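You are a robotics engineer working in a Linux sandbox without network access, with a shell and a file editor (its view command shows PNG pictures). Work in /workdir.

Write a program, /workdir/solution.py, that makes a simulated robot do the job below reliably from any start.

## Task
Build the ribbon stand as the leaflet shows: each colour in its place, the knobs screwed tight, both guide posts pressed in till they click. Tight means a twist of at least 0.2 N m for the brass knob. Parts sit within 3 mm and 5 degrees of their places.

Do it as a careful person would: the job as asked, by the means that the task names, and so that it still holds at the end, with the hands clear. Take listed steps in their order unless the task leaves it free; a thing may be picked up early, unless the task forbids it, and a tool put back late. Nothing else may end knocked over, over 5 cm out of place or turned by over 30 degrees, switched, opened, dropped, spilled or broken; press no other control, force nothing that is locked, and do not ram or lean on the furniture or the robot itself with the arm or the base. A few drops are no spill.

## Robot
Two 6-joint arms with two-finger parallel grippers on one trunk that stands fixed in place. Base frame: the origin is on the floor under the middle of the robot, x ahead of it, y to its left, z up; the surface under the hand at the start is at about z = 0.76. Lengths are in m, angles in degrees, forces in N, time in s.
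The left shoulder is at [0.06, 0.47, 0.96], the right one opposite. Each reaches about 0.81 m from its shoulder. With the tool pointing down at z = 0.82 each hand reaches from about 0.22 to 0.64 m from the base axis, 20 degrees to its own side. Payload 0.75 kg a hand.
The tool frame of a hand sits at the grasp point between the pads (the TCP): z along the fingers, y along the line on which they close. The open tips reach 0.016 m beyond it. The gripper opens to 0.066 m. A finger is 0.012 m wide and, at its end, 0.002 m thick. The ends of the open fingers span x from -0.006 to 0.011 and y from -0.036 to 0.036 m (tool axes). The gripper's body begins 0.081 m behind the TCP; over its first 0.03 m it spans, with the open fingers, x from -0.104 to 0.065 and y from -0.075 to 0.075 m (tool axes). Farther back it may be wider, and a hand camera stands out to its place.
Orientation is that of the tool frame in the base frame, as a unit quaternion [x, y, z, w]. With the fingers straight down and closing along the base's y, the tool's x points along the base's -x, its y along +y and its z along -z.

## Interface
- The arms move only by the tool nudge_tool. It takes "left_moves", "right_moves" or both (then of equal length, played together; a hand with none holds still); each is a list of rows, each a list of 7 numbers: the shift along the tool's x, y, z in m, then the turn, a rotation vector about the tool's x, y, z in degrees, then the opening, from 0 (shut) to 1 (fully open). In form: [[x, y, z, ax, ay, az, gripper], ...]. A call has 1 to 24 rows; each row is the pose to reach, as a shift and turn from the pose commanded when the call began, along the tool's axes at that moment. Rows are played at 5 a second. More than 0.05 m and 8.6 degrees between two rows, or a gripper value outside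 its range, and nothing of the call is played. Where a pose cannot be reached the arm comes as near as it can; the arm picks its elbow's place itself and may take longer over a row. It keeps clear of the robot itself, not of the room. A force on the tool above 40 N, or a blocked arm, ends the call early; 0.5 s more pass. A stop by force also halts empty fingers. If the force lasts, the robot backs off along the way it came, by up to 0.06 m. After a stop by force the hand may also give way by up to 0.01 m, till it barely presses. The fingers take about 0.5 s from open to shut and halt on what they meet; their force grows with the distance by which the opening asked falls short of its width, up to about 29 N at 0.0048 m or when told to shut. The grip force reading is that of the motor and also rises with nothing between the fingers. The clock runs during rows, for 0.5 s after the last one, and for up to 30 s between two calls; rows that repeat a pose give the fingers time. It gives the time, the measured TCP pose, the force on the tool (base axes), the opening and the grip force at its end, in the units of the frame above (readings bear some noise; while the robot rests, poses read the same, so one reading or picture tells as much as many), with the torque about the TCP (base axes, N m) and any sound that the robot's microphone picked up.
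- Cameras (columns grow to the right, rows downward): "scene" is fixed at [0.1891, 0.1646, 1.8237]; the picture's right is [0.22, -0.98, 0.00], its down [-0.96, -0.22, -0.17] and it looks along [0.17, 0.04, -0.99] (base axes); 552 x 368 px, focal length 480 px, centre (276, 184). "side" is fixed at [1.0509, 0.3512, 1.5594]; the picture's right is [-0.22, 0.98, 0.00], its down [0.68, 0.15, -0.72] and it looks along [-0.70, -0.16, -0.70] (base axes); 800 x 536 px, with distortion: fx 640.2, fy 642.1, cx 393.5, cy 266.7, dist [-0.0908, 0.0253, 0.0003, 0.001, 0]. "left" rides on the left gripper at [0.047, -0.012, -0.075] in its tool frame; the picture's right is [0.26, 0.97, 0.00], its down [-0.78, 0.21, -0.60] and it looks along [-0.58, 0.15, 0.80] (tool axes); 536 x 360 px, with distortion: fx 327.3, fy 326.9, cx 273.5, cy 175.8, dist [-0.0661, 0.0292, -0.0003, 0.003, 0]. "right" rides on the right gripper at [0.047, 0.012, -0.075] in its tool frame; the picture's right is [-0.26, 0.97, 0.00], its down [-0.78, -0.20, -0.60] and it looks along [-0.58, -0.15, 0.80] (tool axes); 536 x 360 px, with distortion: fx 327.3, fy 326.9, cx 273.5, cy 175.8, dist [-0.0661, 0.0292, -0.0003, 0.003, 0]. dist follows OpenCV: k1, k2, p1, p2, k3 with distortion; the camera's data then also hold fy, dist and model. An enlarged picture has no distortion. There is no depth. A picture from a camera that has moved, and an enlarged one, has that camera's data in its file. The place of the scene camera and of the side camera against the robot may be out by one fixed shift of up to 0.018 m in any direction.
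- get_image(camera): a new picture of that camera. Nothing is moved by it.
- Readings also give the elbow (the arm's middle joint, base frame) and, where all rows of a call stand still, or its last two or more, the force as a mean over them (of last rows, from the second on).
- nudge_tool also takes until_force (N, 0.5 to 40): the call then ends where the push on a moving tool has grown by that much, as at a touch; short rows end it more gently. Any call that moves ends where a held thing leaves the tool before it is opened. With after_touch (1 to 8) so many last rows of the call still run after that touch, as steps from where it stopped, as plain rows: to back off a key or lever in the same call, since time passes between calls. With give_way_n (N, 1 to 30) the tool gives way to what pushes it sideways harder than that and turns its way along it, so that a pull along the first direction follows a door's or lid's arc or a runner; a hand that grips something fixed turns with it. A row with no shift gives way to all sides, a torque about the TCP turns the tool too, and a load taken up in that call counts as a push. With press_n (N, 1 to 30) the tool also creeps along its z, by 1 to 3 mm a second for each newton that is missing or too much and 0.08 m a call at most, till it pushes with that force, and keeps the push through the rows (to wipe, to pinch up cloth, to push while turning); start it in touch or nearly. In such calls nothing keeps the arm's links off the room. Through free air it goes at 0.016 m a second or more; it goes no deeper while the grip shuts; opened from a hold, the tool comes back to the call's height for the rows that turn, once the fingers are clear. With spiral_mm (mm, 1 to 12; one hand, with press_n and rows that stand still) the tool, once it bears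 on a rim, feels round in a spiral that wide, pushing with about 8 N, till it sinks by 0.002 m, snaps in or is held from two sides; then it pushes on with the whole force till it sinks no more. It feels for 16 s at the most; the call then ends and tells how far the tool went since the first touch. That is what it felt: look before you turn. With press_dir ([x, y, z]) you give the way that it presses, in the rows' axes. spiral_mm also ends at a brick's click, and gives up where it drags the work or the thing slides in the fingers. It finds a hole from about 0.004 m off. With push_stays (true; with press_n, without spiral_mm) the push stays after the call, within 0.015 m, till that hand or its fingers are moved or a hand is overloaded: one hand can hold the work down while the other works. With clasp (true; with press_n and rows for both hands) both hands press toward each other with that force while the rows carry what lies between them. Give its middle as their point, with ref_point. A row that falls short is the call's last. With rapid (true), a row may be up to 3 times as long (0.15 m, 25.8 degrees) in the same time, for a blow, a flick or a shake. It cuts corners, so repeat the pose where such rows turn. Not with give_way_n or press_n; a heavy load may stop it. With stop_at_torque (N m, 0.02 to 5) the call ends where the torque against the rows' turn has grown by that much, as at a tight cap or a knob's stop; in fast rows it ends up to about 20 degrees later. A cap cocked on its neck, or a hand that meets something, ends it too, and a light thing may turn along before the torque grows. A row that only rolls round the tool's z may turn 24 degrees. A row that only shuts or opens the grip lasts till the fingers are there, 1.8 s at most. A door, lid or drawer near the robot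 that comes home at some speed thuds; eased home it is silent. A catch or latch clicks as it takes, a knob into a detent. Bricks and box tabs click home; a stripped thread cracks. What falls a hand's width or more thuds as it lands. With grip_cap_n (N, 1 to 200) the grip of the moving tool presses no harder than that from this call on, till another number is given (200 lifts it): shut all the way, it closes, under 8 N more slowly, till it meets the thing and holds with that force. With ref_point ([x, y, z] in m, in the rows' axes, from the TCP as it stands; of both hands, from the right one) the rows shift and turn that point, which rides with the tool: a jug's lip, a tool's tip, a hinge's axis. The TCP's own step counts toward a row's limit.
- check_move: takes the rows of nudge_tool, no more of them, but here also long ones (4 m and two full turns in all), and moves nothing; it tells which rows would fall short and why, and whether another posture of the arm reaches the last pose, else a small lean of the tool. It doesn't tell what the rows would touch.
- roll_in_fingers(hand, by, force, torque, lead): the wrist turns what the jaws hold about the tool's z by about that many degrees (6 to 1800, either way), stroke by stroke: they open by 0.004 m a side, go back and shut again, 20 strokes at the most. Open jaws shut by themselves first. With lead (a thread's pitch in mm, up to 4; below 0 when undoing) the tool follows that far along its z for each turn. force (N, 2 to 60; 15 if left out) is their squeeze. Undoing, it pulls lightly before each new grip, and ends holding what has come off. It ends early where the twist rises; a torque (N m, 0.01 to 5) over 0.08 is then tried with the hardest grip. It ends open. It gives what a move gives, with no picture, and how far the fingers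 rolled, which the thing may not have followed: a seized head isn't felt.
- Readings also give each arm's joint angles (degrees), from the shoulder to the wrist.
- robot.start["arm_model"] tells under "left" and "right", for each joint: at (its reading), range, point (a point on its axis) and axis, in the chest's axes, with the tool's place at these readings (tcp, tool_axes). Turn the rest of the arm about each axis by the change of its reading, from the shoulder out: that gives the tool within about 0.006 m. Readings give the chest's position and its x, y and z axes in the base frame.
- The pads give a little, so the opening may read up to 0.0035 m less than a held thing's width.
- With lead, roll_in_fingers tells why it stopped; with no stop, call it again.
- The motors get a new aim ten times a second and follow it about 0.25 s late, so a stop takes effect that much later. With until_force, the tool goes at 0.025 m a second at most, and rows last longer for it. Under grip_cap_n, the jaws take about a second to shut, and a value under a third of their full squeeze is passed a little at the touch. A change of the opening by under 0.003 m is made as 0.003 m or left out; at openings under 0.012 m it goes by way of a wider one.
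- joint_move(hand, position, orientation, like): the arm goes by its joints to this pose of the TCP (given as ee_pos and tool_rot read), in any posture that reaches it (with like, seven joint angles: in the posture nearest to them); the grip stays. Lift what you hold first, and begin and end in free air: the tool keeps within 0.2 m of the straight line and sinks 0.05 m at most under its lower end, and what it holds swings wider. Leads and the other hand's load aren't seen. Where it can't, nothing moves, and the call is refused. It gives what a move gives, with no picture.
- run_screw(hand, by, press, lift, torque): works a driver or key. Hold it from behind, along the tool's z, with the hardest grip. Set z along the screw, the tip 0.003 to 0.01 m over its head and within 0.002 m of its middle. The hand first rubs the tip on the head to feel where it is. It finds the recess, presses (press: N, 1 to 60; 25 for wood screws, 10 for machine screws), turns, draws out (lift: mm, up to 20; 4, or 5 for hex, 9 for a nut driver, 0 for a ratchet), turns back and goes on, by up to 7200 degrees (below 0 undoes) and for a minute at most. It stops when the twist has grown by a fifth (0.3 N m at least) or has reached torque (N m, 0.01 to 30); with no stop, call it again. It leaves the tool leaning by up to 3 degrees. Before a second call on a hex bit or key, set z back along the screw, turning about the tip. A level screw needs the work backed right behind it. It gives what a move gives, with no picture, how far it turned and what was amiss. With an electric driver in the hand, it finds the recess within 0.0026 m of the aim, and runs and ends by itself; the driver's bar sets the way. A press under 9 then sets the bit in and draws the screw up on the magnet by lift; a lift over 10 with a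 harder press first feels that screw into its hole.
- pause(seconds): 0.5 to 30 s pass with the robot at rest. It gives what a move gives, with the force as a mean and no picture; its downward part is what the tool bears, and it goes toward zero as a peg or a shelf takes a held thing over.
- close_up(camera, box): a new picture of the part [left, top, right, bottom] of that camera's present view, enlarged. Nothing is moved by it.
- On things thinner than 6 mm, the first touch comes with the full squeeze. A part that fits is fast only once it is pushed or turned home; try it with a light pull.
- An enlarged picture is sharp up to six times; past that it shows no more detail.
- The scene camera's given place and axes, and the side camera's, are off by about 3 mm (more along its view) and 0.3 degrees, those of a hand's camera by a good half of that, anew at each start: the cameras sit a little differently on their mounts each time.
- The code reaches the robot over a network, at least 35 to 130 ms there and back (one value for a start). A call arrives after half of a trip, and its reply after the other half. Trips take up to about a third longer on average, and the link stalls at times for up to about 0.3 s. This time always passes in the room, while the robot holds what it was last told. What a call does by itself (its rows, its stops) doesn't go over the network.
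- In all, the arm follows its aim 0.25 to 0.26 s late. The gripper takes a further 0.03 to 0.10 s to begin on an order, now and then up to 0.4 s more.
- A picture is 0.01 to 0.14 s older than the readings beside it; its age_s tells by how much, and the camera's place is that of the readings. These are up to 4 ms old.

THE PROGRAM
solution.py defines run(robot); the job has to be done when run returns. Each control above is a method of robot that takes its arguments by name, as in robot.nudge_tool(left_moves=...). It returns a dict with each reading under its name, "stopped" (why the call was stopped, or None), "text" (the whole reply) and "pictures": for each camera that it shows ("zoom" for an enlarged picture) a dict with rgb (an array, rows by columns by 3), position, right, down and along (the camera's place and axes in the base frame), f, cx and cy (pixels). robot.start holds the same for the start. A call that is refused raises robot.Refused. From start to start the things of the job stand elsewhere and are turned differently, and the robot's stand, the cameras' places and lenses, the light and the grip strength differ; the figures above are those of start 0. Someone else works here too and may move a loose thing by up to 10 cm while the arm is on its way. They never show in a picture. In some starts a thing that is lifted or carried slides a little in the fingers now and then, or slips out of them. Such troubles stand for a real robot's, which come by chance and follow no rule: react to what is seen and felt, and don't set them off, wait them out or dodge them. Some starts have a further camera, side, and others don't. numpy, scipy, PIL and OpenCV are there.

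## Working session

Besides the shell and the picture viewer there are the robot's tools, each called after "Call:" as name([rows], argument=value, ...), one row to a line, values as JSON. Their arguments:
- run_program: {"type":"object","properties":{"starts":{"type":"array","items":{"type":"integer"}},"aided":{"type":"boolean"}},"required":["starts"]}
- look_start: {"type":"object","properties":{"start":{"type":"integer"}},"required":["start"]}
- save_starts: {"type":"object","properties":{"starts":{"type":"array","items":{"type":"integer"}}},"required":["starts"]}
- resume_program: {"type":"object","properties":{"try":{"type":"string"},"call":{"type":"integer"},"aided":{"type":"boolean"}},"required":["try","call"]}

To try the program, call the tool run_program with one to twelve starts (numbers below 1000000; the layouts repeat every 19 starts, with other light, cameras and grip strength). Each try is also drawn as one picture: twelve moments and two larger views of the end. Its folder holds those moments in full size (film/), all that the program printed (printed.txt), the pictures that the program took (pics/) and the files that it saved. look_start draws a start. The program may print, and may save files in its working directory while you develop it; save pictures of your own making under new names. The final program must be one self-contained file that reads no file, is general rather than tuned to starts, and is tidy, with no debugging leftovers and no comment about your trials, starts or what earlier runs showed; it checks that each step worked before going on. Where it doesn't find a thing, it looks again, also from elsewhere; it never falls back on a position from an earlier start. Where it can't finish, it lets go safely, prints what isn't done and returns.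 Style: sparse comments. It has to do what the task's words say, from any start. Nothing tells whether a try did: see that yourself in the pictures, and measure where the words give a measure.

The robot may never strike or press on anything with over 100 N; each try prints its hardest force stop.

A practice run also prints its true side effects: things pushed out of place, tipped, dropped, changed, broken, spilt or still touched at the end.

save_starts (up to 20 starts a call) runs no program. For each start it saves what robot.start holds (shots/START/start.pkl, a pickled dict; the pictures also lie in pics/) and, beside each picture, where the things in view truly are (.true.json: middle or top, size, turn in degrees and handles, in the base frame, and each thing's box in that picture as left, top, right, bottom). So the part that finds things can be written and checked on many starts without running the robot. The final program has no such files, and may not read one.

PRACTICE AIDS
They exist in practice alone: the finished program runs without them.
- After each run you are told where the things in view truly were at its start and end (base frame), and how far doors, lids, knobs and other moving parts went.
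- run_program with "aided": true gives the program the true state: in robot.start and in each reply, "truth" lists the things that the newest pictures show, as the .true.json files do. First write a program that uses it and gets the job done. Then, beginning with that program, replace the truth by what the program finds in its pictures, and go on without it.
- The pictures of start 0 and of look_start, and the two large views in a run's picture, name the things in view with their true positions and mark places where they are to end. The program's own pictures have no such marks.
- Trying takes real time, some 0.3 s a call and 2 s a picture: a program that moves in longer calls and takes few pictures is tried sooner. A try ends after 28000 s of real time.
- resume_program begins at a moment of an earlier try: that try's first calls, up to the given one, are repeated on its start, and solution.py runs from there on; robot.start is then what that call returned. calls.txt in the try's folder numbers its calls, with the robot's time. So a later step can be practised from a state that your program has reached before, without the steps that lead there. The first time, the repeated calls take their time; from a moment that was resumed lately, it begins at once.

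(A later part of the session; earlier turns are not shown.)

```bash
cd /workdir; sed -n 331,845p src/f_job.py
```

```text
        self.see_held(arm, arm.look(), (2, 1, 2, 1, 1.5, 2))
        self.failed.pop()
        return True

    def tool_over(self, arm, T, like):
        """The tool's pose that puts the held thing at T, turned about its axis much as in another pose."""
        back = inverse(self.held[arm].T)
        spins = np.arange(0, 360, 180 if self.held[arm].shape is BAR else 1)
        return min((T @ pose(turn(UP, spin)) @ back for spin in spins), key=lambda option: gap(option, like)[1])

    def release(self, arm, rise):
        thing, = self.in_hand(arm)
        arm.grip(opening_for(thing.shape))
        self.held[arm] = None
        arm.rise(rise)
        return thing

    def set_down(self, arm, T, tool):
        self.travel(arm, raised(self.tool_over(arm, T, tool), 0.02))
        self.see_held(arm, arm.look())
        arm.land(self.tool_over(arm, T, tool), self.held[arm].middle, 0.001, tolerance=0.003, twist=5)
        thing = self.release(arm, 0.02)
        thing.T = facing(thing, T[:3, 2])
        self.world.loose.append(thing)
        self.refit(thing, arm.look(), [2, 2, 2, 3, 3, 5], 0.5)

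    def put_away(self, arm):
        """Sets the held thing down at a free spot."""
        thing, world = self.held[arm], self.world
        turns = [turn(UP, yaw) @ turn([0, 1, 0], tilt) for tilt in (0, 90, 45) for yaw in range(0, 360, 45)]
        spots = sorted(world.free_spots(thing), key=lambda spot: np.linalg.norm(spot[0] - arm.T[:3, 3]) + max(
            np.linalg.norm((spot[0] - arm.shoulder)[:2]), 0.5) - 10 * spot[1])[:12]
        for R, (spot, _) in itertools.product(turns, spots):
            there = thing.at(resting(thing.shape, R, spot))
            for cost, tool in world.options(arm, there, self.holds[arm])[:1]:
                if cost < 6:
                    self.travel(arm, raised(self.tool_over(arm, there.T, tool), 0.01))
                    arm.sink(thing.middle, there.middle[2])
                    return world.loose.append(self.release(arm, 0.03))
        raise Trouble("no place to set the %s down" % thing.name)

    def topple(self, bar):
        """Tips over the bar that stands on its edge, with the open fingers astride it."""
        world, ways, opening = self.world, [], opening_for(BAR)
        flat = bar.at(resting(BAR, turn(UP, bearing(bar.T[:3, 0])), bar.middle + UP * 0.005))
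        for arm, hold, push in itertools.product(self.arms, holds(BAR), np.outer([-0.03, 0.03], flat.T[:3, 1])):
            fallen = apply(shifted(flat.T, 0.6 * push - UP * 0.012), BAR.lines[0])
            for cost, tool in world.options(arm, flat, hold, but=[bar]):
                room = min(clearance(fallen, world.obstacles(bar)).min(), world.room(shifted(tool, push), opening, bar))
                ways.append((hold.cost + cost - 300 * room, arm, tool, push))
        if not ways:
            return self.dislodge(bar)
        _, arm, tool, push = min(ways, key=cheapest)
        log("  topple", arm.name, 1000 * push)  #dev
        arm.opening = opening
        self.travel(arm, raised(tool, 0.02))
        arm.land(tool, TIPS, tolerance=0.002)
        arm.shift_along(push)
        arm.rise(0.03)
        bar.T = shifted(flat.T, 0.7 * push - UP * 0.017)

    def dislodge(self, thing):
        """Drags a thing that no hold fits into the open, pinched by its end faces or under the shut fingertips."""
        world, shift, start = self.world, self.world.way_out(thing), thing.middle
        top = np.r_[start[:2], apply(thing.T, thing.shape.points)[:, 2].max()]
        grips = [(3, 0.003, hand_rotation(yaw, lean), top, TIPS) for yaw in range(0, 360, 30) for lean in (0, 20, -20)]
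        if thing.shape is not BAR and abs(thing.axis[2]) < 0.35:
            grips += [(0, min(thing.shape.high[2] + 0.012, Arm.FULL), hand_rotation(bearing(thing.axis) + side, lean),
                       start + UP * 0.002, PADS) for side in (-90, 90) for lean in (0, 20, -20, 35, -35)]
        ways = []
        for arm, (price, opening, R, place, point) in itertools.product(self.arms, grips):
            tool = pose(R, place - R @ point)
            price += 3 * sum(gap(tool, tried)[1] < 20 for tried in self.failures(thing))
            ways.append((price + world.rating(arm, [tool, shifted(tool, shift), raised(tool, 0.02)], opening, thing),
                         arm, opening, tool))
        cost, arm, opening, tool = min(ways, key=cheapest)
        self.failed.append((start, tool))
        log("  dislodge", arm.name, round(cost, 1), opening, 1000 * shift, tool[:3, 2])  #dev
        if cost == np.inf:
            raise Trouble("there is no way to take the %s" % thing.name)
        if self.sight(arm, thing, tool):
            tool, pinch = shifted(tool, thing.middle - start), opening > 0.01
            arm.opening = opening
            arm.go(raised(tool, 0.025))
            arm.land(tool, TIPS, 0 if pinch else 0.012, tolerance=0.001)
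            if pinch:
                arm.grip(0)
            arm.go(shifted(arm.T, shift + UP * (0.002 if pinch else -0.006)), 0.005, learn=False)
            arm.grip(opening)
            arm.rise(0.04)
            thing.T = shifted(thing.T, shift)

    # ------------------------------------------------------------ planning

    def takes(self, arm, thing, wanted):
        """The ways for an arm to take a thing, as cost, hold and tool's pose; those that failed count as worse."""
        found = []
        for hold in wanted:
            options = [(hold.cost + cost + 3 * sum(gap(tool, tried)[1] < 20 for tried in self.failures(thing)), hold, tool)
                       for cost, tool in self.world.options(arm, thing, hold)]
            found += sorted(options, key=cheapest)[:1]
        return sorted(found, key=cheapest)

    def seat_options(self, seat, hold):
        world = self.world
        part = seat.at(world.base.T @ seat.T)
        rise = STUD_TOP + 0.007 - seat.T[2, 3] if seat.shape is not POST else 0.025
        options = world.options(self.left, part, hold, rise)
        along = world.base.T[:3, 0]
        return sorted(((cost + 2 * (tool[:3, 1] @ along) ** 2
                        + (0.3 * gap(tool, self.base_seen_from)[1] / 90 if self.base_seen_from is not None else 0), tool)
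                       for cost, tool in options), key=cheapest)

    def seat_pose(self, seat):
        """A pose of the tool at a seat, for when no hold is chosen yet."""
        for hold in sorted(holds(seat.shape), key=lambda hold: hold.cost):
            for _, tool in self.seat_options(seat, hold)[:1]:
                return tool
        raise Trouble("the place of the %s is out of reach" % seat.name)

    def direct(self, thing, seat):
        """The best way for the left hand to take a thing straight to its seat: cost, hold, both poses; or None."""
        best = (20,)
        for hold in sorted(holds(thing.shape), key=lambda hold: hold.cost):
            if hold.cost < best[0] and (hold.pitch == 0 or thing.shape not in (KNOB, POST)):
                for cost, _, take in self.takes(self.left, thing, [hold]):
                    if cost < best[0]:
                        for extra, put in self.seat_options(seat, hold)[:1]:
                            best = min(best, (cost + extra, cost, hold, take, put), key=cheapest)
        return best[1:]

    def relay(self, thing, taker, goals):
        """Moves a thing to where a hand takes it well. A goal is a tilt for it and the holds wanted then."""
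        world, best = self.world, (np.inf,)
        giver = self.left if taker is self.right else self.right
        takes = sorted(((cost, arm, hold, tool) for arm in self.arms
                        for cost, hold, tool in self.takes(arm, thing, holds(thing.shape))), key=cheapest)
        spots = sorted(world.free_spots(thing), key=lambda spot: max(
            np.linalg.norm((spot[0] - taker.shoulder)[:2]), 0.53) + 0.5 * max(
            np.linalg.norm((spot[0] - giver.shoulder)[:2]), 0.55) - spot[1])
        for R, wanted in goals:
            turns = [turn(UP, yaw) @ R for yaw in range(0, 360, 45 if R is LYING or thing.shape is BAR else 360)]
            for cost, arm, hold, tool in takes[:8]:
                for (rank, (spot, _)), turned in itertools.product(enumerate(spots[:8]), turns):
                    if cost + 0.1 * rank < best[0] - 0.3:
                        there = thing.at(resting(thing.shape, turned, spot))
                        for extra, put in world.options(arm, there, hold, but=[thing])[:1]:
                            again = min([next_hold.cost + option[0] for next_hold in wanted for option
                                         in world.options(taker, there, next_hold, but=[thing])], default=np.inf)
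                            if cost + 0.1 * rank + extra + again < best[0]:
                                best = (cost + 0.1 * rank + extra + again, arm, hold, tool, there.T, put)
            if len(best) > 1:
                _, arm, hold, tool, T, put = best
                log("  relay", arm.name, hold.pitch, round(best[0], 1), T[:3, 3] * 1000, T[:3, 2])  #dev
                if self.pick(arm, thing, hold, tool):
                    self.set_down(arm, T, put)
                return True
        return False

    def meeting(self, hold):
        """Where the hands meet with a post that the right one has in this hold: the post's pose and both tools'."""
        best, cap = (np.inf,), holds(POST)[0]
        points = hand_points(0.03)
        body = points[points[:, 2] < -0.04]
        for y, tilt, towards, spin in itertools.product((0, -0.06), (38, 52), (75, 100, 125), range(0, 360, 15)):
            T = pose(turn(heading(towards + 90), tilt), [0.34, y, 0.9])
            right = hold.tool(T, spin)
            q = self.right.solve(right) if angle(right[:3, 2], -UP) < 72 else None
            if q is None or q[4] < 15 or self.right.solve(backed(right, 0.05), q) is None:
                continue
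            tree = cKDTree(apply(right, points))
            for left in (cap.tool(T, spin) for spin in range(0, 360, 30)):
                p = self.left.solve(left)
                if p is not None:
                    room = tree.query(apply(left, np.vstack([body, body + [0.025, 0, -0.04]])))[0].min()
                    cost = (0.03 / room) ** 4 + sum((joints[5] / 165) ** 8 + (joints[3] / 60) ** 2 + (45 / joints[2]) ** 4
                                                    for joints in (p, q))
                    best = min(best, (cost, T, right, left), key=cheapest)
        if len(best) == 1:
            raise Trouble("the hands cannot meet")
        return best[1:]

    def hand_over(self):
        """Passes the post that the right hand has by its shaft to the left one, cap first."""
        left, right = self.arms
        T, offer, take = self.meeting(self.holds[right])
        self.travel(right, self.tool_over(right, T, offer))
        self.see_held(right, right.look())
        post, = self.in_hand(right)
        left.opening = 0.04
        self.travel(left, take @ pose(None, [0.025, 0, -0.04]), alone=False)
        cap, tips = holds(POST)[0], np.array([0, 0, 0.012])
        for distance, spread in ((0.021, [3, 3, 3, 1.5, 1.5, 1.5]), (0.012, [1.5, 1.5, 1.5, 1, 1, 1])):
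            picture = left.look()
            right.read(left.reply)
            picture.other_hands = [(right.T, right.width)]
            T, support = fit(post, [picture], [], spread)
            note("offered post", picture, post, T, support, [])  #dev
            if not support > 0.4 or not self.holding(right):
                raise Trouble("the guide post is not seen in the right hand")
            post.T = T
            take = min((cap.tool(T, spin) for spin in range(360)), key=lambda option: gap(option, take)[1])
            left.opening = 0.032
            left.go(backed(take, distance), 0.01)
        left.land(take, tips, tolerance=0.0008)
        left.grip(0)
        log("  gripped", left.width, 1000 * apply(inverse(take), left.T[:3, 3]))  #dev
        if left.width < 0.0125:
            raise Trouble("the left hand missed the guide post's cap")
        self.held[left], self.holds[left] = post.at(inverse(left.T) @ post.T), cap
        right.grip(0.034)
        self.held[right] = None
        right.back_off(0.07)
        self.park(right)
        self.see_held(left, left.look(), (2, 1, 2, 2, 4, 1))

    def inspect_base(self, seat, put):
        """Measures the base with the empty hand, from much the posture that a part goes on in."""
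        seen = self.base_seen_from
        tool = self.view_pose(self.left, raised(put, max(SPINDLE_TOP - 0.03 - seat.T[2, 3], -0.02)
                                                if seat.shape is not POST else -0.04))
        if seen is None or gap(seen, tool)[1] > 12 or gap(seen, tool)[0] > 0.13:
            self.left.opening = Arm.FULL
            self.travel(self.left, tool)
            self.see_base(self.left.look(), [SEEN_ANEW])
            self.base_seen_from = self.left.T

    def fetch(self, seat):
        """Gets the part for a seat into the left hand; returns the tool's pose for seating it."""
        world, left, right = self.world, self.left, self.right
        for _ in range(6):
            self.take_stock(seat.name)
            thing = min(world.parts(seat.name), key=lambda thing: (
                len(self.failures(thing)) > 1,
                thing.middle[2] < world.table + BASE_TOP or clearance(thing.middle[None], [world.base], 0.04)[0] > 0.03,
                np.linalg.norm(thing.middle - left.shoulder)))
            if thing.shape is BAR and abs(thing.T[2, 1]) > 0.9:
                self.topple(thing)
                self.survey()
                continue
            thing.T = facing(thing, unit(left.shoulder - thing.middle) + UP)
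            cost, hold, take, put = self.direct(thing, seat) or (np.inf, None, None, None)
            log("  plan", hold and hold.pitch, round(cost, 1))  #dev
            if not hold or (cost > 4 and any(way[0] + 3 < cost for way in self.takes(right, thing, holds(seat.shape)))):
                if seat.shape is POST:
                    by_shaft = [hold for hold in holds(POST) if 90 <= abs(hold.pitch) <= 120 and hold.height <= 31]
                    ways = [way for way in self.takes(right, thing, by_shaft) if way[0] < 8]
                    if ways:
                        put = self.seat_pose(seat)
                        self.inspect_base(seat, put)
                        log("  handover", ways[0][1].pitch, round(ways[0][0], 1))  #dev
                        if self.pick(right, thing, *ways[0][1:]):
                            self.hand_over()
                            return put
                        continue
                    taker, goals = right, [(LYING, [hold for hold in by_shaft if hold.cost == 0])]
                else:
                    slanted = [hold for hold in holds(seat.shape) if abs(hold.pitch) == 45]
                    taker, goals = left, [(UPRIGHT, holds(seat.shape)[:1]), (LYING, slanted)]
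                if self.relay(thing, taker, goals):
                    continue
            if not hold:
                self.dislodge(thing)
                self.survey()
                continue
            self.inspect_base(seat, put)
            if self.pick(left, thing, hold, take):
                return put
        raise Trouble("the %s could not be taken" % seat.name)

    # ------------------------------------------------------------ building

    def enter(self, seat, put, mouth, depth, needed):
        """Lines the held part up and lowers it past a mouth's height; tries again where it lands on the rim.

        needed is the depth that shows it to be in, at the first try and at later ones.
        """
        arm, world = self.left, self.world
        clear = BASE_TOP + 0.018 if seat.shape is POST else STUD_TOP + 0.011
        for attempt, aside in enumerate([(0, 0), (0, 0), (-2.2, 0), (2.2, 0), (0, 1.8), (0, -1.8)]):
            if attempt:
                arm.rise(clear - mouth)
            else:
                self.travel(arm, self.over_seat(seat, put, clear))
            picture = arm.look()
            self.see_held(arm, picture)
            if seat.shape is not BAR:  # The bar hides too much of the base.
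                self.see_base(picture)
            foot = self.held[arm].T[:3, 3]
            if seat.shape is KNOB and np.hypot(*foot[:2]) > 0.0038:
                raise Trouble("the knob sits too far off the wrist's axis to be turned")
            shift = arm.T[:3, :2] @ aside * [0.001, 0.001, 0]
            above = arm.land(shifted(self.over_seat(seat, put, mouth), shift), foot, depth,
                             twist=0.2 if seat.shape is BAR else 2)
            log("  entered %.1f" % (1000 * above), 1000 * apply(inverse(world.base.T @ seat.T), self.in_hand(arm)[0].T[:3, 3]))  #dev
            if above < -needed[attempt > 0]:
                return
        raise Trouble("the %s does not go in" % seat.name)

    def over_seat(self, seat, put, height):
        return self.tool_over(self.left, self.world.base.T @ raised(seat.T, height - seat.T[2, 3]), put)

    def thread(self, seat, put):
        """Lowers the held ring, reel or bar over its spindle onto its seat."""
        arm, level = self.left, seat.T[2, 3]
        mouth = STUD_TOP if seat.shape is BAR else SPINDLE_TOP
        self.enter(seat, put, mouth, 0.006, (0.003, 0.003))
        foot = self.held[arm].T[:3, 3]
        for height in np.linspace(mouth - 0.006, level + 0.004, int((mouth - level) / 0.025) + 2)[1:]:
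            miss = arm.carry(foot, apply(self.over_seat(seat, put, height), foot))
            log("    lowered", 1000 * miss)  #dev
            if miss[2] > 0.008:
                break
        if arm.sink(foot, apply(self.over_seat(seat, put, level), foot)[2]) > mouth - level - 0.008:
            raise Trouble("the %s does not go down" % seat.name)
        self.release(arm, max(STUD_TOP + 0.01 - level, 0.035))

    def regrip(self, seat):
        """Shuts the fingers on the knob that sits on its stud, their tips well above the bar."""
        arm = self.left
        place = apply(self.world.base.T @ seat.T, UP * 0.017)
        for _ in range(3):
            log("    regrip", 1000 * (place - apply(arm.T, PADS)), "tilt %.1f" % angle(arm.T[:3, 2], -UP))  #dev
            if -0.003 < apply(arm.T, PADS)[2] - place[2] < 0.002 and angle(arm.T[:3, 2], -UP) < 3:
                break
            R = swing(arm.T[:3, 2], -UP) @ arm.T[:3, :3]
            arm.land(pose(R, place - R @ PADS), PADS, tolerance=0.002)
        arm.settle(shifted(arm.T, (place - apply(arm.T, PADS)) * [1, 1, 0]), PADS, 0.001)
        arm.grip(0)
        if abs(arm.width - WIDTHS[KNOB]) > 0.005:
            raise Trouble("the knob is not on its stud")

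    def stroke(self):
        """Turns the knob as far as the wrist goes, leaning on it so that the base stays; returns the most twist met."""
        arm, most = self.left, 0
        arm.push(PADS, 8)
        while arm.rolled < 160:
            if arm.roll(min(165 - arm.rolled, 140), 6, stop_at_torque=0.12):
                arm.push(PADS, 12)
                for _ in range(min(10, int((170 - arm.rolled) / 3))):
                    arm.roll(3)
                    most = max(most, arm.twist)
                    log("    tighten j6 %.1f lag %.2f twist %.2f w %.1f" % (arm.rolled, (arm.reading - arm.command)[5], arm.twist, 1000 * arm.width), arm.force)  #dev
                    if most > 0.42:
                        break
                break
        log("    stroke twist %.2f w %.1f" % (arm.twist, 1000 * arm.width), arm.force)  #dev
        return most

    def screw(self, seat, put):
        """Turns the knob on its stud down tight, stroke by stroke."""
        arm = self.left
        if not self.held[arm]:
            arm.opening = 0.04
            self.travel(arm, raised(put, 0.03))
            self.regrip(seat)
        self.held[arm] = None
        arm.relax()
        enough = 0.38
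        for _ in range(16):
            twist = self.stroke()
            log("    tips above bar %.1f" % (1000 * apply(inverse(self.world.base.T @ seat.T), apply(arm.T, TIPS))[2]))  #dev
            if apply(inverse(self.world.base.T @ seat.T), apply(arm.T, TIPS))[2] < 0.002:
                twist = 0  # The fingertips may have rubbed on the bar.
            arm.grip(0.04)
            if twist > enough:
                arm.rise(0.03)
                arm.synchronise()
                self.travel(arm, raised(put, 0.035))
                return
            if twist:  # The fingers slipped round the knob, which may have dragged the base.
                enough = max(enough - 0.04, 0.3)
                arm.rise(0.03)
            arm.roll(-165 - arm.rolled)
            if twist:
                self.see_base(arm.look(), [NUDGED, SEEN_ANEW])
            self.regrip(seat)
        raise Trouble("the knob does not come tight")

    def press(self, post, put):
        """Presses on the cap of the post that stands in its hole, with the shut fingertips."""
        arm = self.left
        top = apply(self.world.base.T @ post.T, UP * POST.high[2])
        if gap(arm.T, raised(put, 0.03))[0] > 0.015:
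            self.travel(arm, raised(put, 0.03))
        arm.grip(0.003)
        if arm.land(shifted(arm.T, top - apply(arm.T, TIPS)), TIPS, 0.002, tolerance=0.001) > 0.008:
            raise Trouble("the guide post stands too high")
        if not arm.clicked:
            arm.push(TIPS, 32)
        arm.relax()
        arm.opening = opening_for(POST)
        arm.rise(0.02)

    def step(self, seat, again):
        """Brings one part into its seat, going on from what an earlier attempt has left there."""
        arm, part = self.left, None
        log("STEP", seat.name, again)  #dev
        snapshot(self, "step", seat, again)  #dev
        if again:
            put = self.seat_pose(seat)
            self.inspect_base(seat, put)
            part = self.examine_seat(seat)
        if part is None:
            put = self.fetch(seat)
            snapshot(self, "fetched", seat, put)  #dev
        if seat.shape is KNOB:
            if part is None:
                self.enter(seat, put, STUD_TOP, 0.005, (0.0003, -0.001))
            self.screw(seat, put)
            part = self.see_seat(seat)
        elif seat.shape is POST:
            if part is None:
                self.enter(seat, put, BASE_TOP, 0.0105, (0.005, 0.005))
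                self.release(arm, 0.03)
                part = self.see_seat(seat)
            if part and not arm.clicked:
                self.press(part, put)
                part = self.see_seat(seat)
            if part and not arm.clicked and part.T[2, 3] > seat.T[2, 3] + 0.0007:
                raise Trouble("the guide post has not clicked in")
        elif part is None:
            self.thread(seat, put)
            part = self.see_seat(seat)
        if part is None or abs(part.middle[2] - seat.middle[2]) > 0.0035 or angle(part.axis, UP) > 5:
            raise Trouble("the %s is not in its place" % seat.name)
        self.world.placed.append(seat)
        self.failed, arm.sounds = [], ""

    def let_go(self):
        """Sets down what the hands hold and takes them clear."""
        for arm in self.arms:
            arm.wait()
            if not self.holding(arm):
                self.held[arm] = None
                if arm not in self.parked:
                    arm.grip(arm.width + 0.012)
                    arm.back_off(0.03)
        for arm in sorted(self.arms, key=self.holding):
            if arm not in self.parked:
                foot = (self.in_hand(arm)[0].T if self.held[arm] else arm.T @ pose(None, TIPS))[2, 3]
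                arm.rise(max(self.world.table + STUD_TOP + 0.015 - foot, 0.01))
            if self.held[arm]:
                self.put_away(arm)
            self.park(arm)
            arm.synchronise()

    def draw_near(self):
        """Slides the base a little towards the left arm, where that would have to work stretched out."""
        arm, base, world = self.left, self.world.base, self.world
        tools = [raised(holds(seat.shape)[0].tool(base.T @ seat.T, 0), 0.015) for seat in STEPS[-5:]]
        outline = apply(base.T, BASE.lines[0][BASE.lines[0][:, 2] < 0.001] + UP * 0.004)

        def cost(shift):
            way = outline + np.linspace(0, 1, 6)[1:, None, None] * shift
            if shift.any() and (clearance(way, world.things(base)) < np.minimum(
                    clearance(outline, world.things(base)) - 0.0005, 0.008)).any():
                return np.inf
            return max(0.945, *(arm.stretch(shifted(tool, shift)) for tool in tools)) + 0.012 * shift.any() + 0.1 * np.linalg.norm(shift)

        shift = min((length * heading(way) for length in (0, 0.015, 0.025, 0.035) for way in range(0, 360, 15)), key=cost)
        if not shift.any():
            return
        log("  draw near", 1000 * shift, cost(shift), cost(0 * shift))  #dev
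        spindle = apply(base.T, np.array([*SPINDLES[1], 62]) / 1000)
        tool = min((pose(hand_rotation(bearing(shift) + side), spindle) for side in (-90, 90)),
                   key=lambda tool: abs(wrap(bearing(-tool[:3, 0]) - bearing(spindle - arm.shoulder))))
        arm.opening = 0.04
        self.travel(arm, raised(tool, 0.06))
        arm.go(tool, 0.01)
        arm.grip(0.022)
        arm.go(shifted(tool, shift + 0.003 * unit(shift)), 0.003)
        arm.grip(0.04)
        arm.rise(0.06)
        base.T = shifted(base.T, shift)
        self.survey()

    def insist(self, seat, first=0):
        """Does a step, starting over from a fresh look at the table where it goes wrong."""
        for attempt in range(first, 10):
            try:
                if attempt:
                    self.let_go()
                    self.survey()
                if not self.as_found:
                    self.take_stock(seat.name)
                    self.draw_near()
                return self.step(seat, attempt > 0)
            except (Trouble, self.robot.Refused) as trouble:
                print("Trying again, as", trouble)
                log("TROUBLE", trouble)  #dev
        raise Trouble("the %s could not be fitted" % seat.name)

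    def build(self):
        self.prepare()
        for seat in STEPS:
            self.insist(seat)


def run(robot):
    robot = Counted(robot)  #dev
    job = Job(robot)
    try:
        job.build()
        print("The ribbon stand is built.")
    except (Trouble, robot.Refused) as trouble:
        print("Stopped, as %s. Not done: %s." % (trouble, ", ".join(
            seat.name for seat in STEPS if seat not in job.world.placed)))
    except Exception:  #dev
        log(traceback.format_exc()); print("CRASH")  #dev
    try:
        job.let_go()
    except (Trouble, robot.Refused) as trouble:
        print("The hands are not clear, as", trouble)
    finish()  #dev
```

```bash
cd /workdir; cat work/devlog.py; ls runs | tail -30; ls runs/043_start1993 | head; grep -n "TROUBLE\|STEP" runs/043_start1993/log.txt | cut -c1-160
```

```text
import pickle, time, traceback, os, re, io
np.set_printoptions(precision=2, suppress=True, linewidth=170)
LOG = open("log.txt", "w")
NOTES = []
DATA = []
def log(*a):
    print(*a, file=LOG, flush=True)
class Counted:
    def __init__(self, robot, count=0, start=None):
        self._r, self.count, self.start, self.Refused, self.time = robot, count, start or robot.start, robot.Refused, 0
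    def __getattr__(self, name):
        f = getattr(self._r, name)
        def call(**k):
            self.count += 1
            reply = f(**k)
            self.time = reply.get("time_s", self.time)
            if name not in ("close_up", "get_image"):
                odd = [l for l in reply.get("text", "").split("\n") if l.strip() and not re.match(r"(left_|right_|time_s|chest |left joints|right joints)", l)]
                keys = {k: v for k, v in reply.items() if not re.match(r"(left_|right_|time_s|chest |text|pictures|stopped|truth|left joints|right joints)", k)}
                if odd or keys:
                    log("  HEARD", self.count, reply.get("time_s"), [l[:150] for l in odd], keys)
            return reply
        return call
VERBOSE = [False]
def heard(arm, reply):
    pass
LEARN = []
def learned(arm, j, side, travel):
    LEARN.append((arm.name, j, side, travel, arm.reading, arm.reading[j] - arm.command[j]))
def played(arm):
    if arm.command is not None:
        DATA.append((arm.name, arm.robot.count, arm.robot.time, arm.reading, arm.command, arm.force, arm.reply[arm.name + "_ft_torque"], arm.T, arm.lag.copy()))
        if VERBOSE[0]: log("      ", arm.robot.count, "q", arm.reading, "lag", arm.reading - arm.command, "F", arm.force, np.round(1000 * arm.T[:3, 3], 1), "w %.1f" % (1000 * arm.width))
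def note(what, picture, thing, T, support, others, arm=None):
    new = thing.at(T)
    R = arm.T[:3, :3] if arm else np.eye(3)
    d = (new.middle - thing.middle) @ R * 1000
    a = np.degrees(rotvec(T[:3, :3] @ thing.T[:3, :3].T)) @ R
    extra = ""
    if arm:
        G = inverse(arm.T) @ T
        extra = "G %s %s w %.1f" % (np.round(G[:3, 3] * 1000, 1), np.round(G[:3, 2], 3), arm.width * 1000)
    log("  #%d" % len(NOTES), what, "%.2f" % support, np.round(d, 1), np.round(a, 1), extra)
    NOTES.append(dict(what=what, jpg=cv2.imencode(".jpg", picture.rgb, [1, 93])[1], T=picture.T, f=picture.f, centre=picture.centre,
                      hands=([(picture.arm.forward(picture.joints + picture.arm.offset), picture.opening)] if picture.arm else []) + picture.other_hands, thing=(thing.name, thing.T, T), others=[(o.name, o.T) for o in others]))
def keep(what, picture):
    log("  #%d" % len(NOTES), what)
    NOTES.append(dict(what=what, jpg=cv2.imencode(".jpg", picture.rgb, [1, 90])[1], T=picture.T, f=picture.f, centre=picture.centre, hands=[], thing=None, others=[]))
def finish():
    log("CPU", time.process_time())
    pickle.dump(NOTES, open("notes.pkl", "wb"))
    pickle.dump((DATA, LEARN), open("data.pkl", "wb"))
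def named():
    G = globals()
    table = {n: v for n, v in G.items() if isinstance(v, Shape) or (isinstance(v, type) and n in ("Job", "Arm", "World", "Thing", "Hold", "Overhead", "Picture"))}
    table.update({"step%d" % k: s for k, s in enumerate(STEPS)})
    return table
def snapshot(job, label, *extra):
    table = {id(v): n for n, v in named().items()}
    table[id(job.robot)] = "robot"; table[id(job.reference)] = "reference"
    class P(pickle.Pickler):
        def persistent_id(self, o):
            return table.get(id(o))
        def reducer_override(self, o):
            if id(type(o)) in table:
                d = {k: v for k, v in o.__dict__.items() if k not in ("smooth", "finger_faces", "hidden")}
                if "finder" in d: d["finder"] = None
                if "reply" in d: d["reply"] = {k: v for k, v in d["reply"].items() if k != "pictures"}
                return object.__new__, (type(o),), d
            return NotImplemented
    if not os.path.exists("ref.pkl"):
        r = job.reference
        pickle.dump(dict(start=job.robot.start, jpg=cv2.imencode(".jpg", r.rgb, [1, 97])[1], d={k: getattr(r, k) for k in ("given", "T", "f", "centre", "arm", "joints", "opening", "other_hands")}), open("ref.pkl", "wb"))
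    b = io.BytesIO(); P(b).dump((job, extra))
    open("snap%d.pkl" % job.robot.count, "wb").write(b.getvalue())
    log("  SNAP", job.robot.count, label, job.robot.time, "cpu", round(time.process_time()))
def restore(robot, run, count):
    ref = pickle.load(open("/workdir/runs/%s/ref.pkl" % run, "rb"))
    r = Picture.__new__(Picture); r.__dict__.update(ref["d"]); r.rgb = cv2.imdecode(ref["jpg"], 1)
    table = named(); table.update(robot=Counted(robot, count, ref["start"]), reference=r)
    class U(pickle.Unpickler):
        def persistent_load(self, n):
            return table[n]
    return U(open("/workdir/runs/%s/snap%d.pkl" % (run, count), "rb")).load()
036_start1927
037_start1932
038_start1932
039_start1957
039_start1958
039_start1961
039_start1963
039_start1965
039_start1968
039_start1969
039_start1970
039_start1972
039_start1973
039_start1974
039_start1975
040_start1968
041_start1963
042_start1963
043_start1976
043_start1977
043_start1978
043_start1979
043_start1981
043_start1982
043_start1983
043_start1985
043_start1986
043_start1987
043_start1990
043_start1993
calls.txt
data.pkl
film
film.png
log.txt
notes.pkl
pics
printed.txt
ref.pkl
snap1061.pkl
46:STEP spacer ring False
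73:STEP spacer ring False
98:STEP spacer ring False
100:TROUBLE no spacer ring is found
103:STEP spacer ring True
182:STEP red reel False
206:STEP yellow reel False
228:STEP green reel False
250:STEP white reel False
272:STEP purple reel False
296:STEP blue reel False
319:STEP top bar False
339:STEP knob False
408:STEP knob False
502:STEP knob False
613:STEP guide post False
622:TROUBLE the guide post is not where it was seen
625:STEP guide post True
683:TROUBLE the guide post is not in its place
686:STEP guide post True
806:STEP guide post False
808:TROUBLE no guide post is found
811:STEP guide post True
858:TROUBLE no guide post is found
861:STEP guide post True
924:TROUBLE no guide post is found
927:STEP guide post True
992:TROUBLE no guide post is found
995:STEP guide post True
1058:TROUBLE no guide post is found
1061:STEP guide post True
1117:TROUBLE no guide post is found
1120:STEP guide post True
1183:TROUBLE no guide post is found
1186:STEP guide post True
1245:TROUBLE there is no way to take the guide post
1248:STEP guide post True
1264:TROUBLE there is no way to take the guide post
1267:STEP guide post True
1334:TROUBLE there is no way to take the guide post
```

```bash
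cd /workdir; cat work/dev.py; cat work/show.py; cat work/show3.py; cat work/cont.py; cat work/cases.py; cat work/ed.py
```

```text
import pickle,glob,sys,os
for f in sorted(glob.glob('/workdir/src/*.py')): exec(compile(open(f).read(),f,'exec'))
np.set_printoptions(precision=2,suppress=True,linewidth=170)
sys.path.insert(0,'/workdir/work')
from mont import mont
def P(t):
    p=Picture.__new__(Picture); p.rgb,p.T,p.f,p.centre=t[:4]; p.given=p.T; p.arm=None; p.other_hands=[]; return p
def gam(a,g=0.8): return (255*(a[:,:,::-1]/255.)**g).astype(np.uint8).copy()
def grid(p,o,u,v,w,h,s=12,name=''):
    a,b=np.meshgrid(np.arange(-w*s//2,w*s//2)/s,-np.arange(-h*s//2,h*s//2)/s)
    im=gam(p.sample(p.project(o+(a[...,None]*u+b[...,None]*v)/1000)))
    ov=im.copy()
    for k in range(-100,101,5):
        c=(0,255,255) if k==0 else (0,255,0)
        x=w*s//2+k*s; y=h*s//2-k*s
        cv2.line(ov,(x,0),(x,h*s),c,1); cv2.line(ov,(0,y),(w*s,y),c,1)
    im=cv2.addWeighted(im,0.7,ov,0.3,0); cv2.putText(im,name,(4,14),0,0.5,(0,255,255),1)
    return im
import time, json
class FakeRobot:
    def __init__(s,start): s.start=start
def unpack(d,arms):
    p=Picture.__new__(Picture); p.rgb=cv2.imdecode(d['png'],1); p.T,p.given,p.f,p.centre=d['T'],d['given'],d['f'],d['centre']
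    p.arm=arms.get(d['arm']); p.joints=d['joints']; p.opening=d['opening']; p.other_hands=[]; return p
def load(k,cal=True):
    f=glob.glob(f'/workdir/runs/01[01]_start{190+k}/data.pkl')[0]
    d=pickle.load(open(f,'rb')); r=FakeRobot(d['start'])
    arms={n:Arm(r,n) for n in('left','right')}; O=Overhead(r)
    pics=[unpack(p,arms) for p in d['pics']]
    z=None
    if cal:
        c=pickle.load(open(f'/workdir/work/cal{k}.pkl','rb'))
        for n,a in arms.items(): a.offset,a.mount,a.shift=c[n]
        O.T=c['O']; z=c['z']
        for p in pics: p.T=p.arm.camera_pose(p) if p.arm else O.T
    return arms,O,pics,d['truth'],z
def log(*a): print(*a)
def draw(p,things,others=(),scale=1,crop=None,g=0.8):
    im=gam(p.rgb,g)
    o=np.zeros(2)
    if crop:
        c=p.project(things[0].middle); h=int(crop*p.f/np.linalg.norm(p.eye-things[0].middle)); o=np.round(c-h).astype(int)
        im=cv2.warpAffine(im,np.float32([[1,0,-o[0]],[0,1,-o[1]]]),(2*h,2*h)); scale=scale/(2*h)
    im=cv2.resize(im,None,fx=scale,fy=scale,interpolation=cv2.INTER_CUBIC)
    for t in things:
        pts,w=t.shape.edges(apply(inverse(t.T),p.eye)); pts=apply(t.T,pts); rays=unit(p.eye-pts)
        sight=pts[:,None]+SIGHT[:,None]*rays[:,None]
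        seen=clearance(sight,[*things,*others],0.001).min(1)>-0.0002
        px=p.project(pts); hid=p.screened(pts)
        for q,hh in zip(px[seen],hid[seen]):
            if np.abs(q).max()<1e4: cv2.circle(im,tuple((((q-o+0.5)*scale-0.5)*16).astype(int).tolist()),16,(0,0,255) if hh else (0,255,0),-1,cv2.LINE_AA,4)
    return im
def heard(*a): pass
def note(*a): pass
SHAPES={**{n:v[0] for n,v in KINDS.items()},'leaflet':LEAFLET,'platform':PLATFORM}
def offline(k):
    arms,O,pics,truth,z=load(k)
    j=Job.__new__(Job); j.left,j.right=arms['left'],arms['right']; j.world=w=World(z); j.base_seen_from=None; j.held={j.left:None,j.right:None}; j.arms=(j.left,j.right); j.holds={}; j.failed=[]; j.finder=None; j.as_found=[1]; j.last_seen=[]; j.doubtful=[]
    for n,T in pickle.load(open(f'/workdir/work/world{k}.pkl','rb')):
        t=Thing(n,SHAPES[n],T)
        if n=='leaflet': w.fixed.append(t)
        elif 'board' in n: w.boards.append(t)
        elif n=='base': w.base=t
        else: w.loose.append(t)
    return j
def notes(run):
    return pickle.load(open(glob.glob(f'/workdir/runs/{run}*/notes.pkl')[0],'rb'))
def npic(n):
    p=P((cv2.imdecode(n['jpg'],1),n['T'],n['f'],n['centre'])); p.other_hands=n.get('hands',[]); return p
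def nthings(n):
    return Thing(n['thing'][0],SHAPES[n['thing'][0]],n['thing'][2]),[Thing(a,SHAPES[a],T) for a,T in n['others']]
def played(*a): pass
def snapshot(*a): pass
def keep(*a): pass
def learned(*a): pass
def refpic(run):
    ref = pickle.load(open(glob.glob("/workdir/runs/%s*/ref.pkl" % run)[0], "rb"))
    r = Picture.__new__(Picture); r.__dict__.update(ref["d"]); r.rgb = cv2.imdecode(ref["jpg"], 1); return r
def snap(run, count):
    ref = pickle.load(open(glob.glob("/workdir/runs/%s*/ref.pkl" % run)[0], "rb"))
    G = globals()
    table = {n: v for n, v in G.items() if isinstance(v, Shape) or (isinstance(v, type) and n in ("Job", "Arm", "World", "Thing", "Hold", "Overhead", "Picture"))}
    table.update({"step%d" % k: s for k, s in enumerate(STEPS)}); table.update(robot=FakeRobot(ref["start"]), reference=refpic(run))
    class U(pickle.Unpickler):
        def persistent_load(self, n): return table[n]
    return U(open(glob.glob("/workdir/runs/%s*/snap%d.pkl" % (run, count))[0], "rb")).load()[0]
exec(open('/workdir/work/dev.py').read())
N=notes(sys.argv[1]); ims=[]
for i in sys.argv[2:]:
    n=N[int(i)]; p=npic(n)
    if n['thing']:
        t,o=nthings(n)
        im=draw(p,[t],o,scale=536/p.size[0]) if p.size[0]<1000 else draw(p,[t],o,scale=360,crop=0.15)
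    else: im=cv2.resize(gam(p.rgb),(536,360),interpolation=cv2.INTER_AREA)
    pad=np.zeros((360,536,3),np.uint8); pad[:im.shape[0],:im.shape[1]]=im[:360,:536]; im=pad
    cv2.putText(im,f"{i} {n['what']}",(4,14),0,0.5,(0,255,255),1); ims.append(im)
c=3 if len(ims)>4 else 2 if len(ims)>1 else 1
while len(ims)%c: ims.append(ims[0]*0)
cv2.imwrite('/workdir/work/a.png',np.vstack([np.hstack(ims[i:i+c]) for i in range(0,len(ims),c)]))
exec(open('/workdir/work/dev.py').read())
N=notes(sys.argv[1]); ims=[]
for i in sys.argv[3:]:
    n=N[int(i)]; p=npic(n); t,o=nthings(n)
    a=draw(p,[t],o,scale=400,crop=float(sys.argv[2]))
    far=Thing('x',t.shape,t.T); 
    c=p.project(t.middle); h=int(float(sys.argv[2])*p.f/np.linalg.norm(p.eye-t.middle)); oo=np.round(c-h).astype(int)
    b=cv2.resize(cv2.warpAffine(gam(p.rgb),np.float32([[1,0,-oo[0]],[0,1,-oo[1]]]),(2*h,2*h)),(400,400),interpolation=cv2.INTER_CUBIC)
    a=cv2.resize(a,(400,400)); cv2.putText(a,f"{i} {n['what']}",(4,14),0,0.5,(0,255,255),1); ims.append(np.vstack([a,b]))
cv2.imwrite('/workdir/work/a.png',np.hstack(ims))

snapshot_ = snapshot
def run(robot):
    t0 = robot.start["time_s"]
    run_, call, _, steps = min(CASES, key=lambda r: abs(r[2] - t0))
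    job, extra = restore(robot, run_, call)
    try:
        for k, seat in enumerate(STEPS[len(job.world.placed):][:steps]):
            job.insist(seat, 7 if k == 0 else 0)
            print("done", seat.name)
        job.let_go()
    except Exception:
        log(traceback.format_exc()); print(traceback.format_exc()[-600:])
    finish()

CASES = [("039_start1968", 889, 1482.5, 1), ("039_start1963", 605, 956.3, 1)]
import re
def sub(path, old, new, count=1):
    s=open(path).read(); assert old in s, (path, old[:60]); open(path,'w').write(s.replace(old,new,count))
def between(path, a, b, new):
    s=open(path).read(); i=s.index(a); j=s.index(b,i); open(path,'w').write(s[:i]+new+s[j:])
A='src/a_core.py'; B='src/b_calib.py'; C='src/c_model.py'; D='src/d_find.py'; E='src/e_plan.py'; F='src/f_job.py'
```

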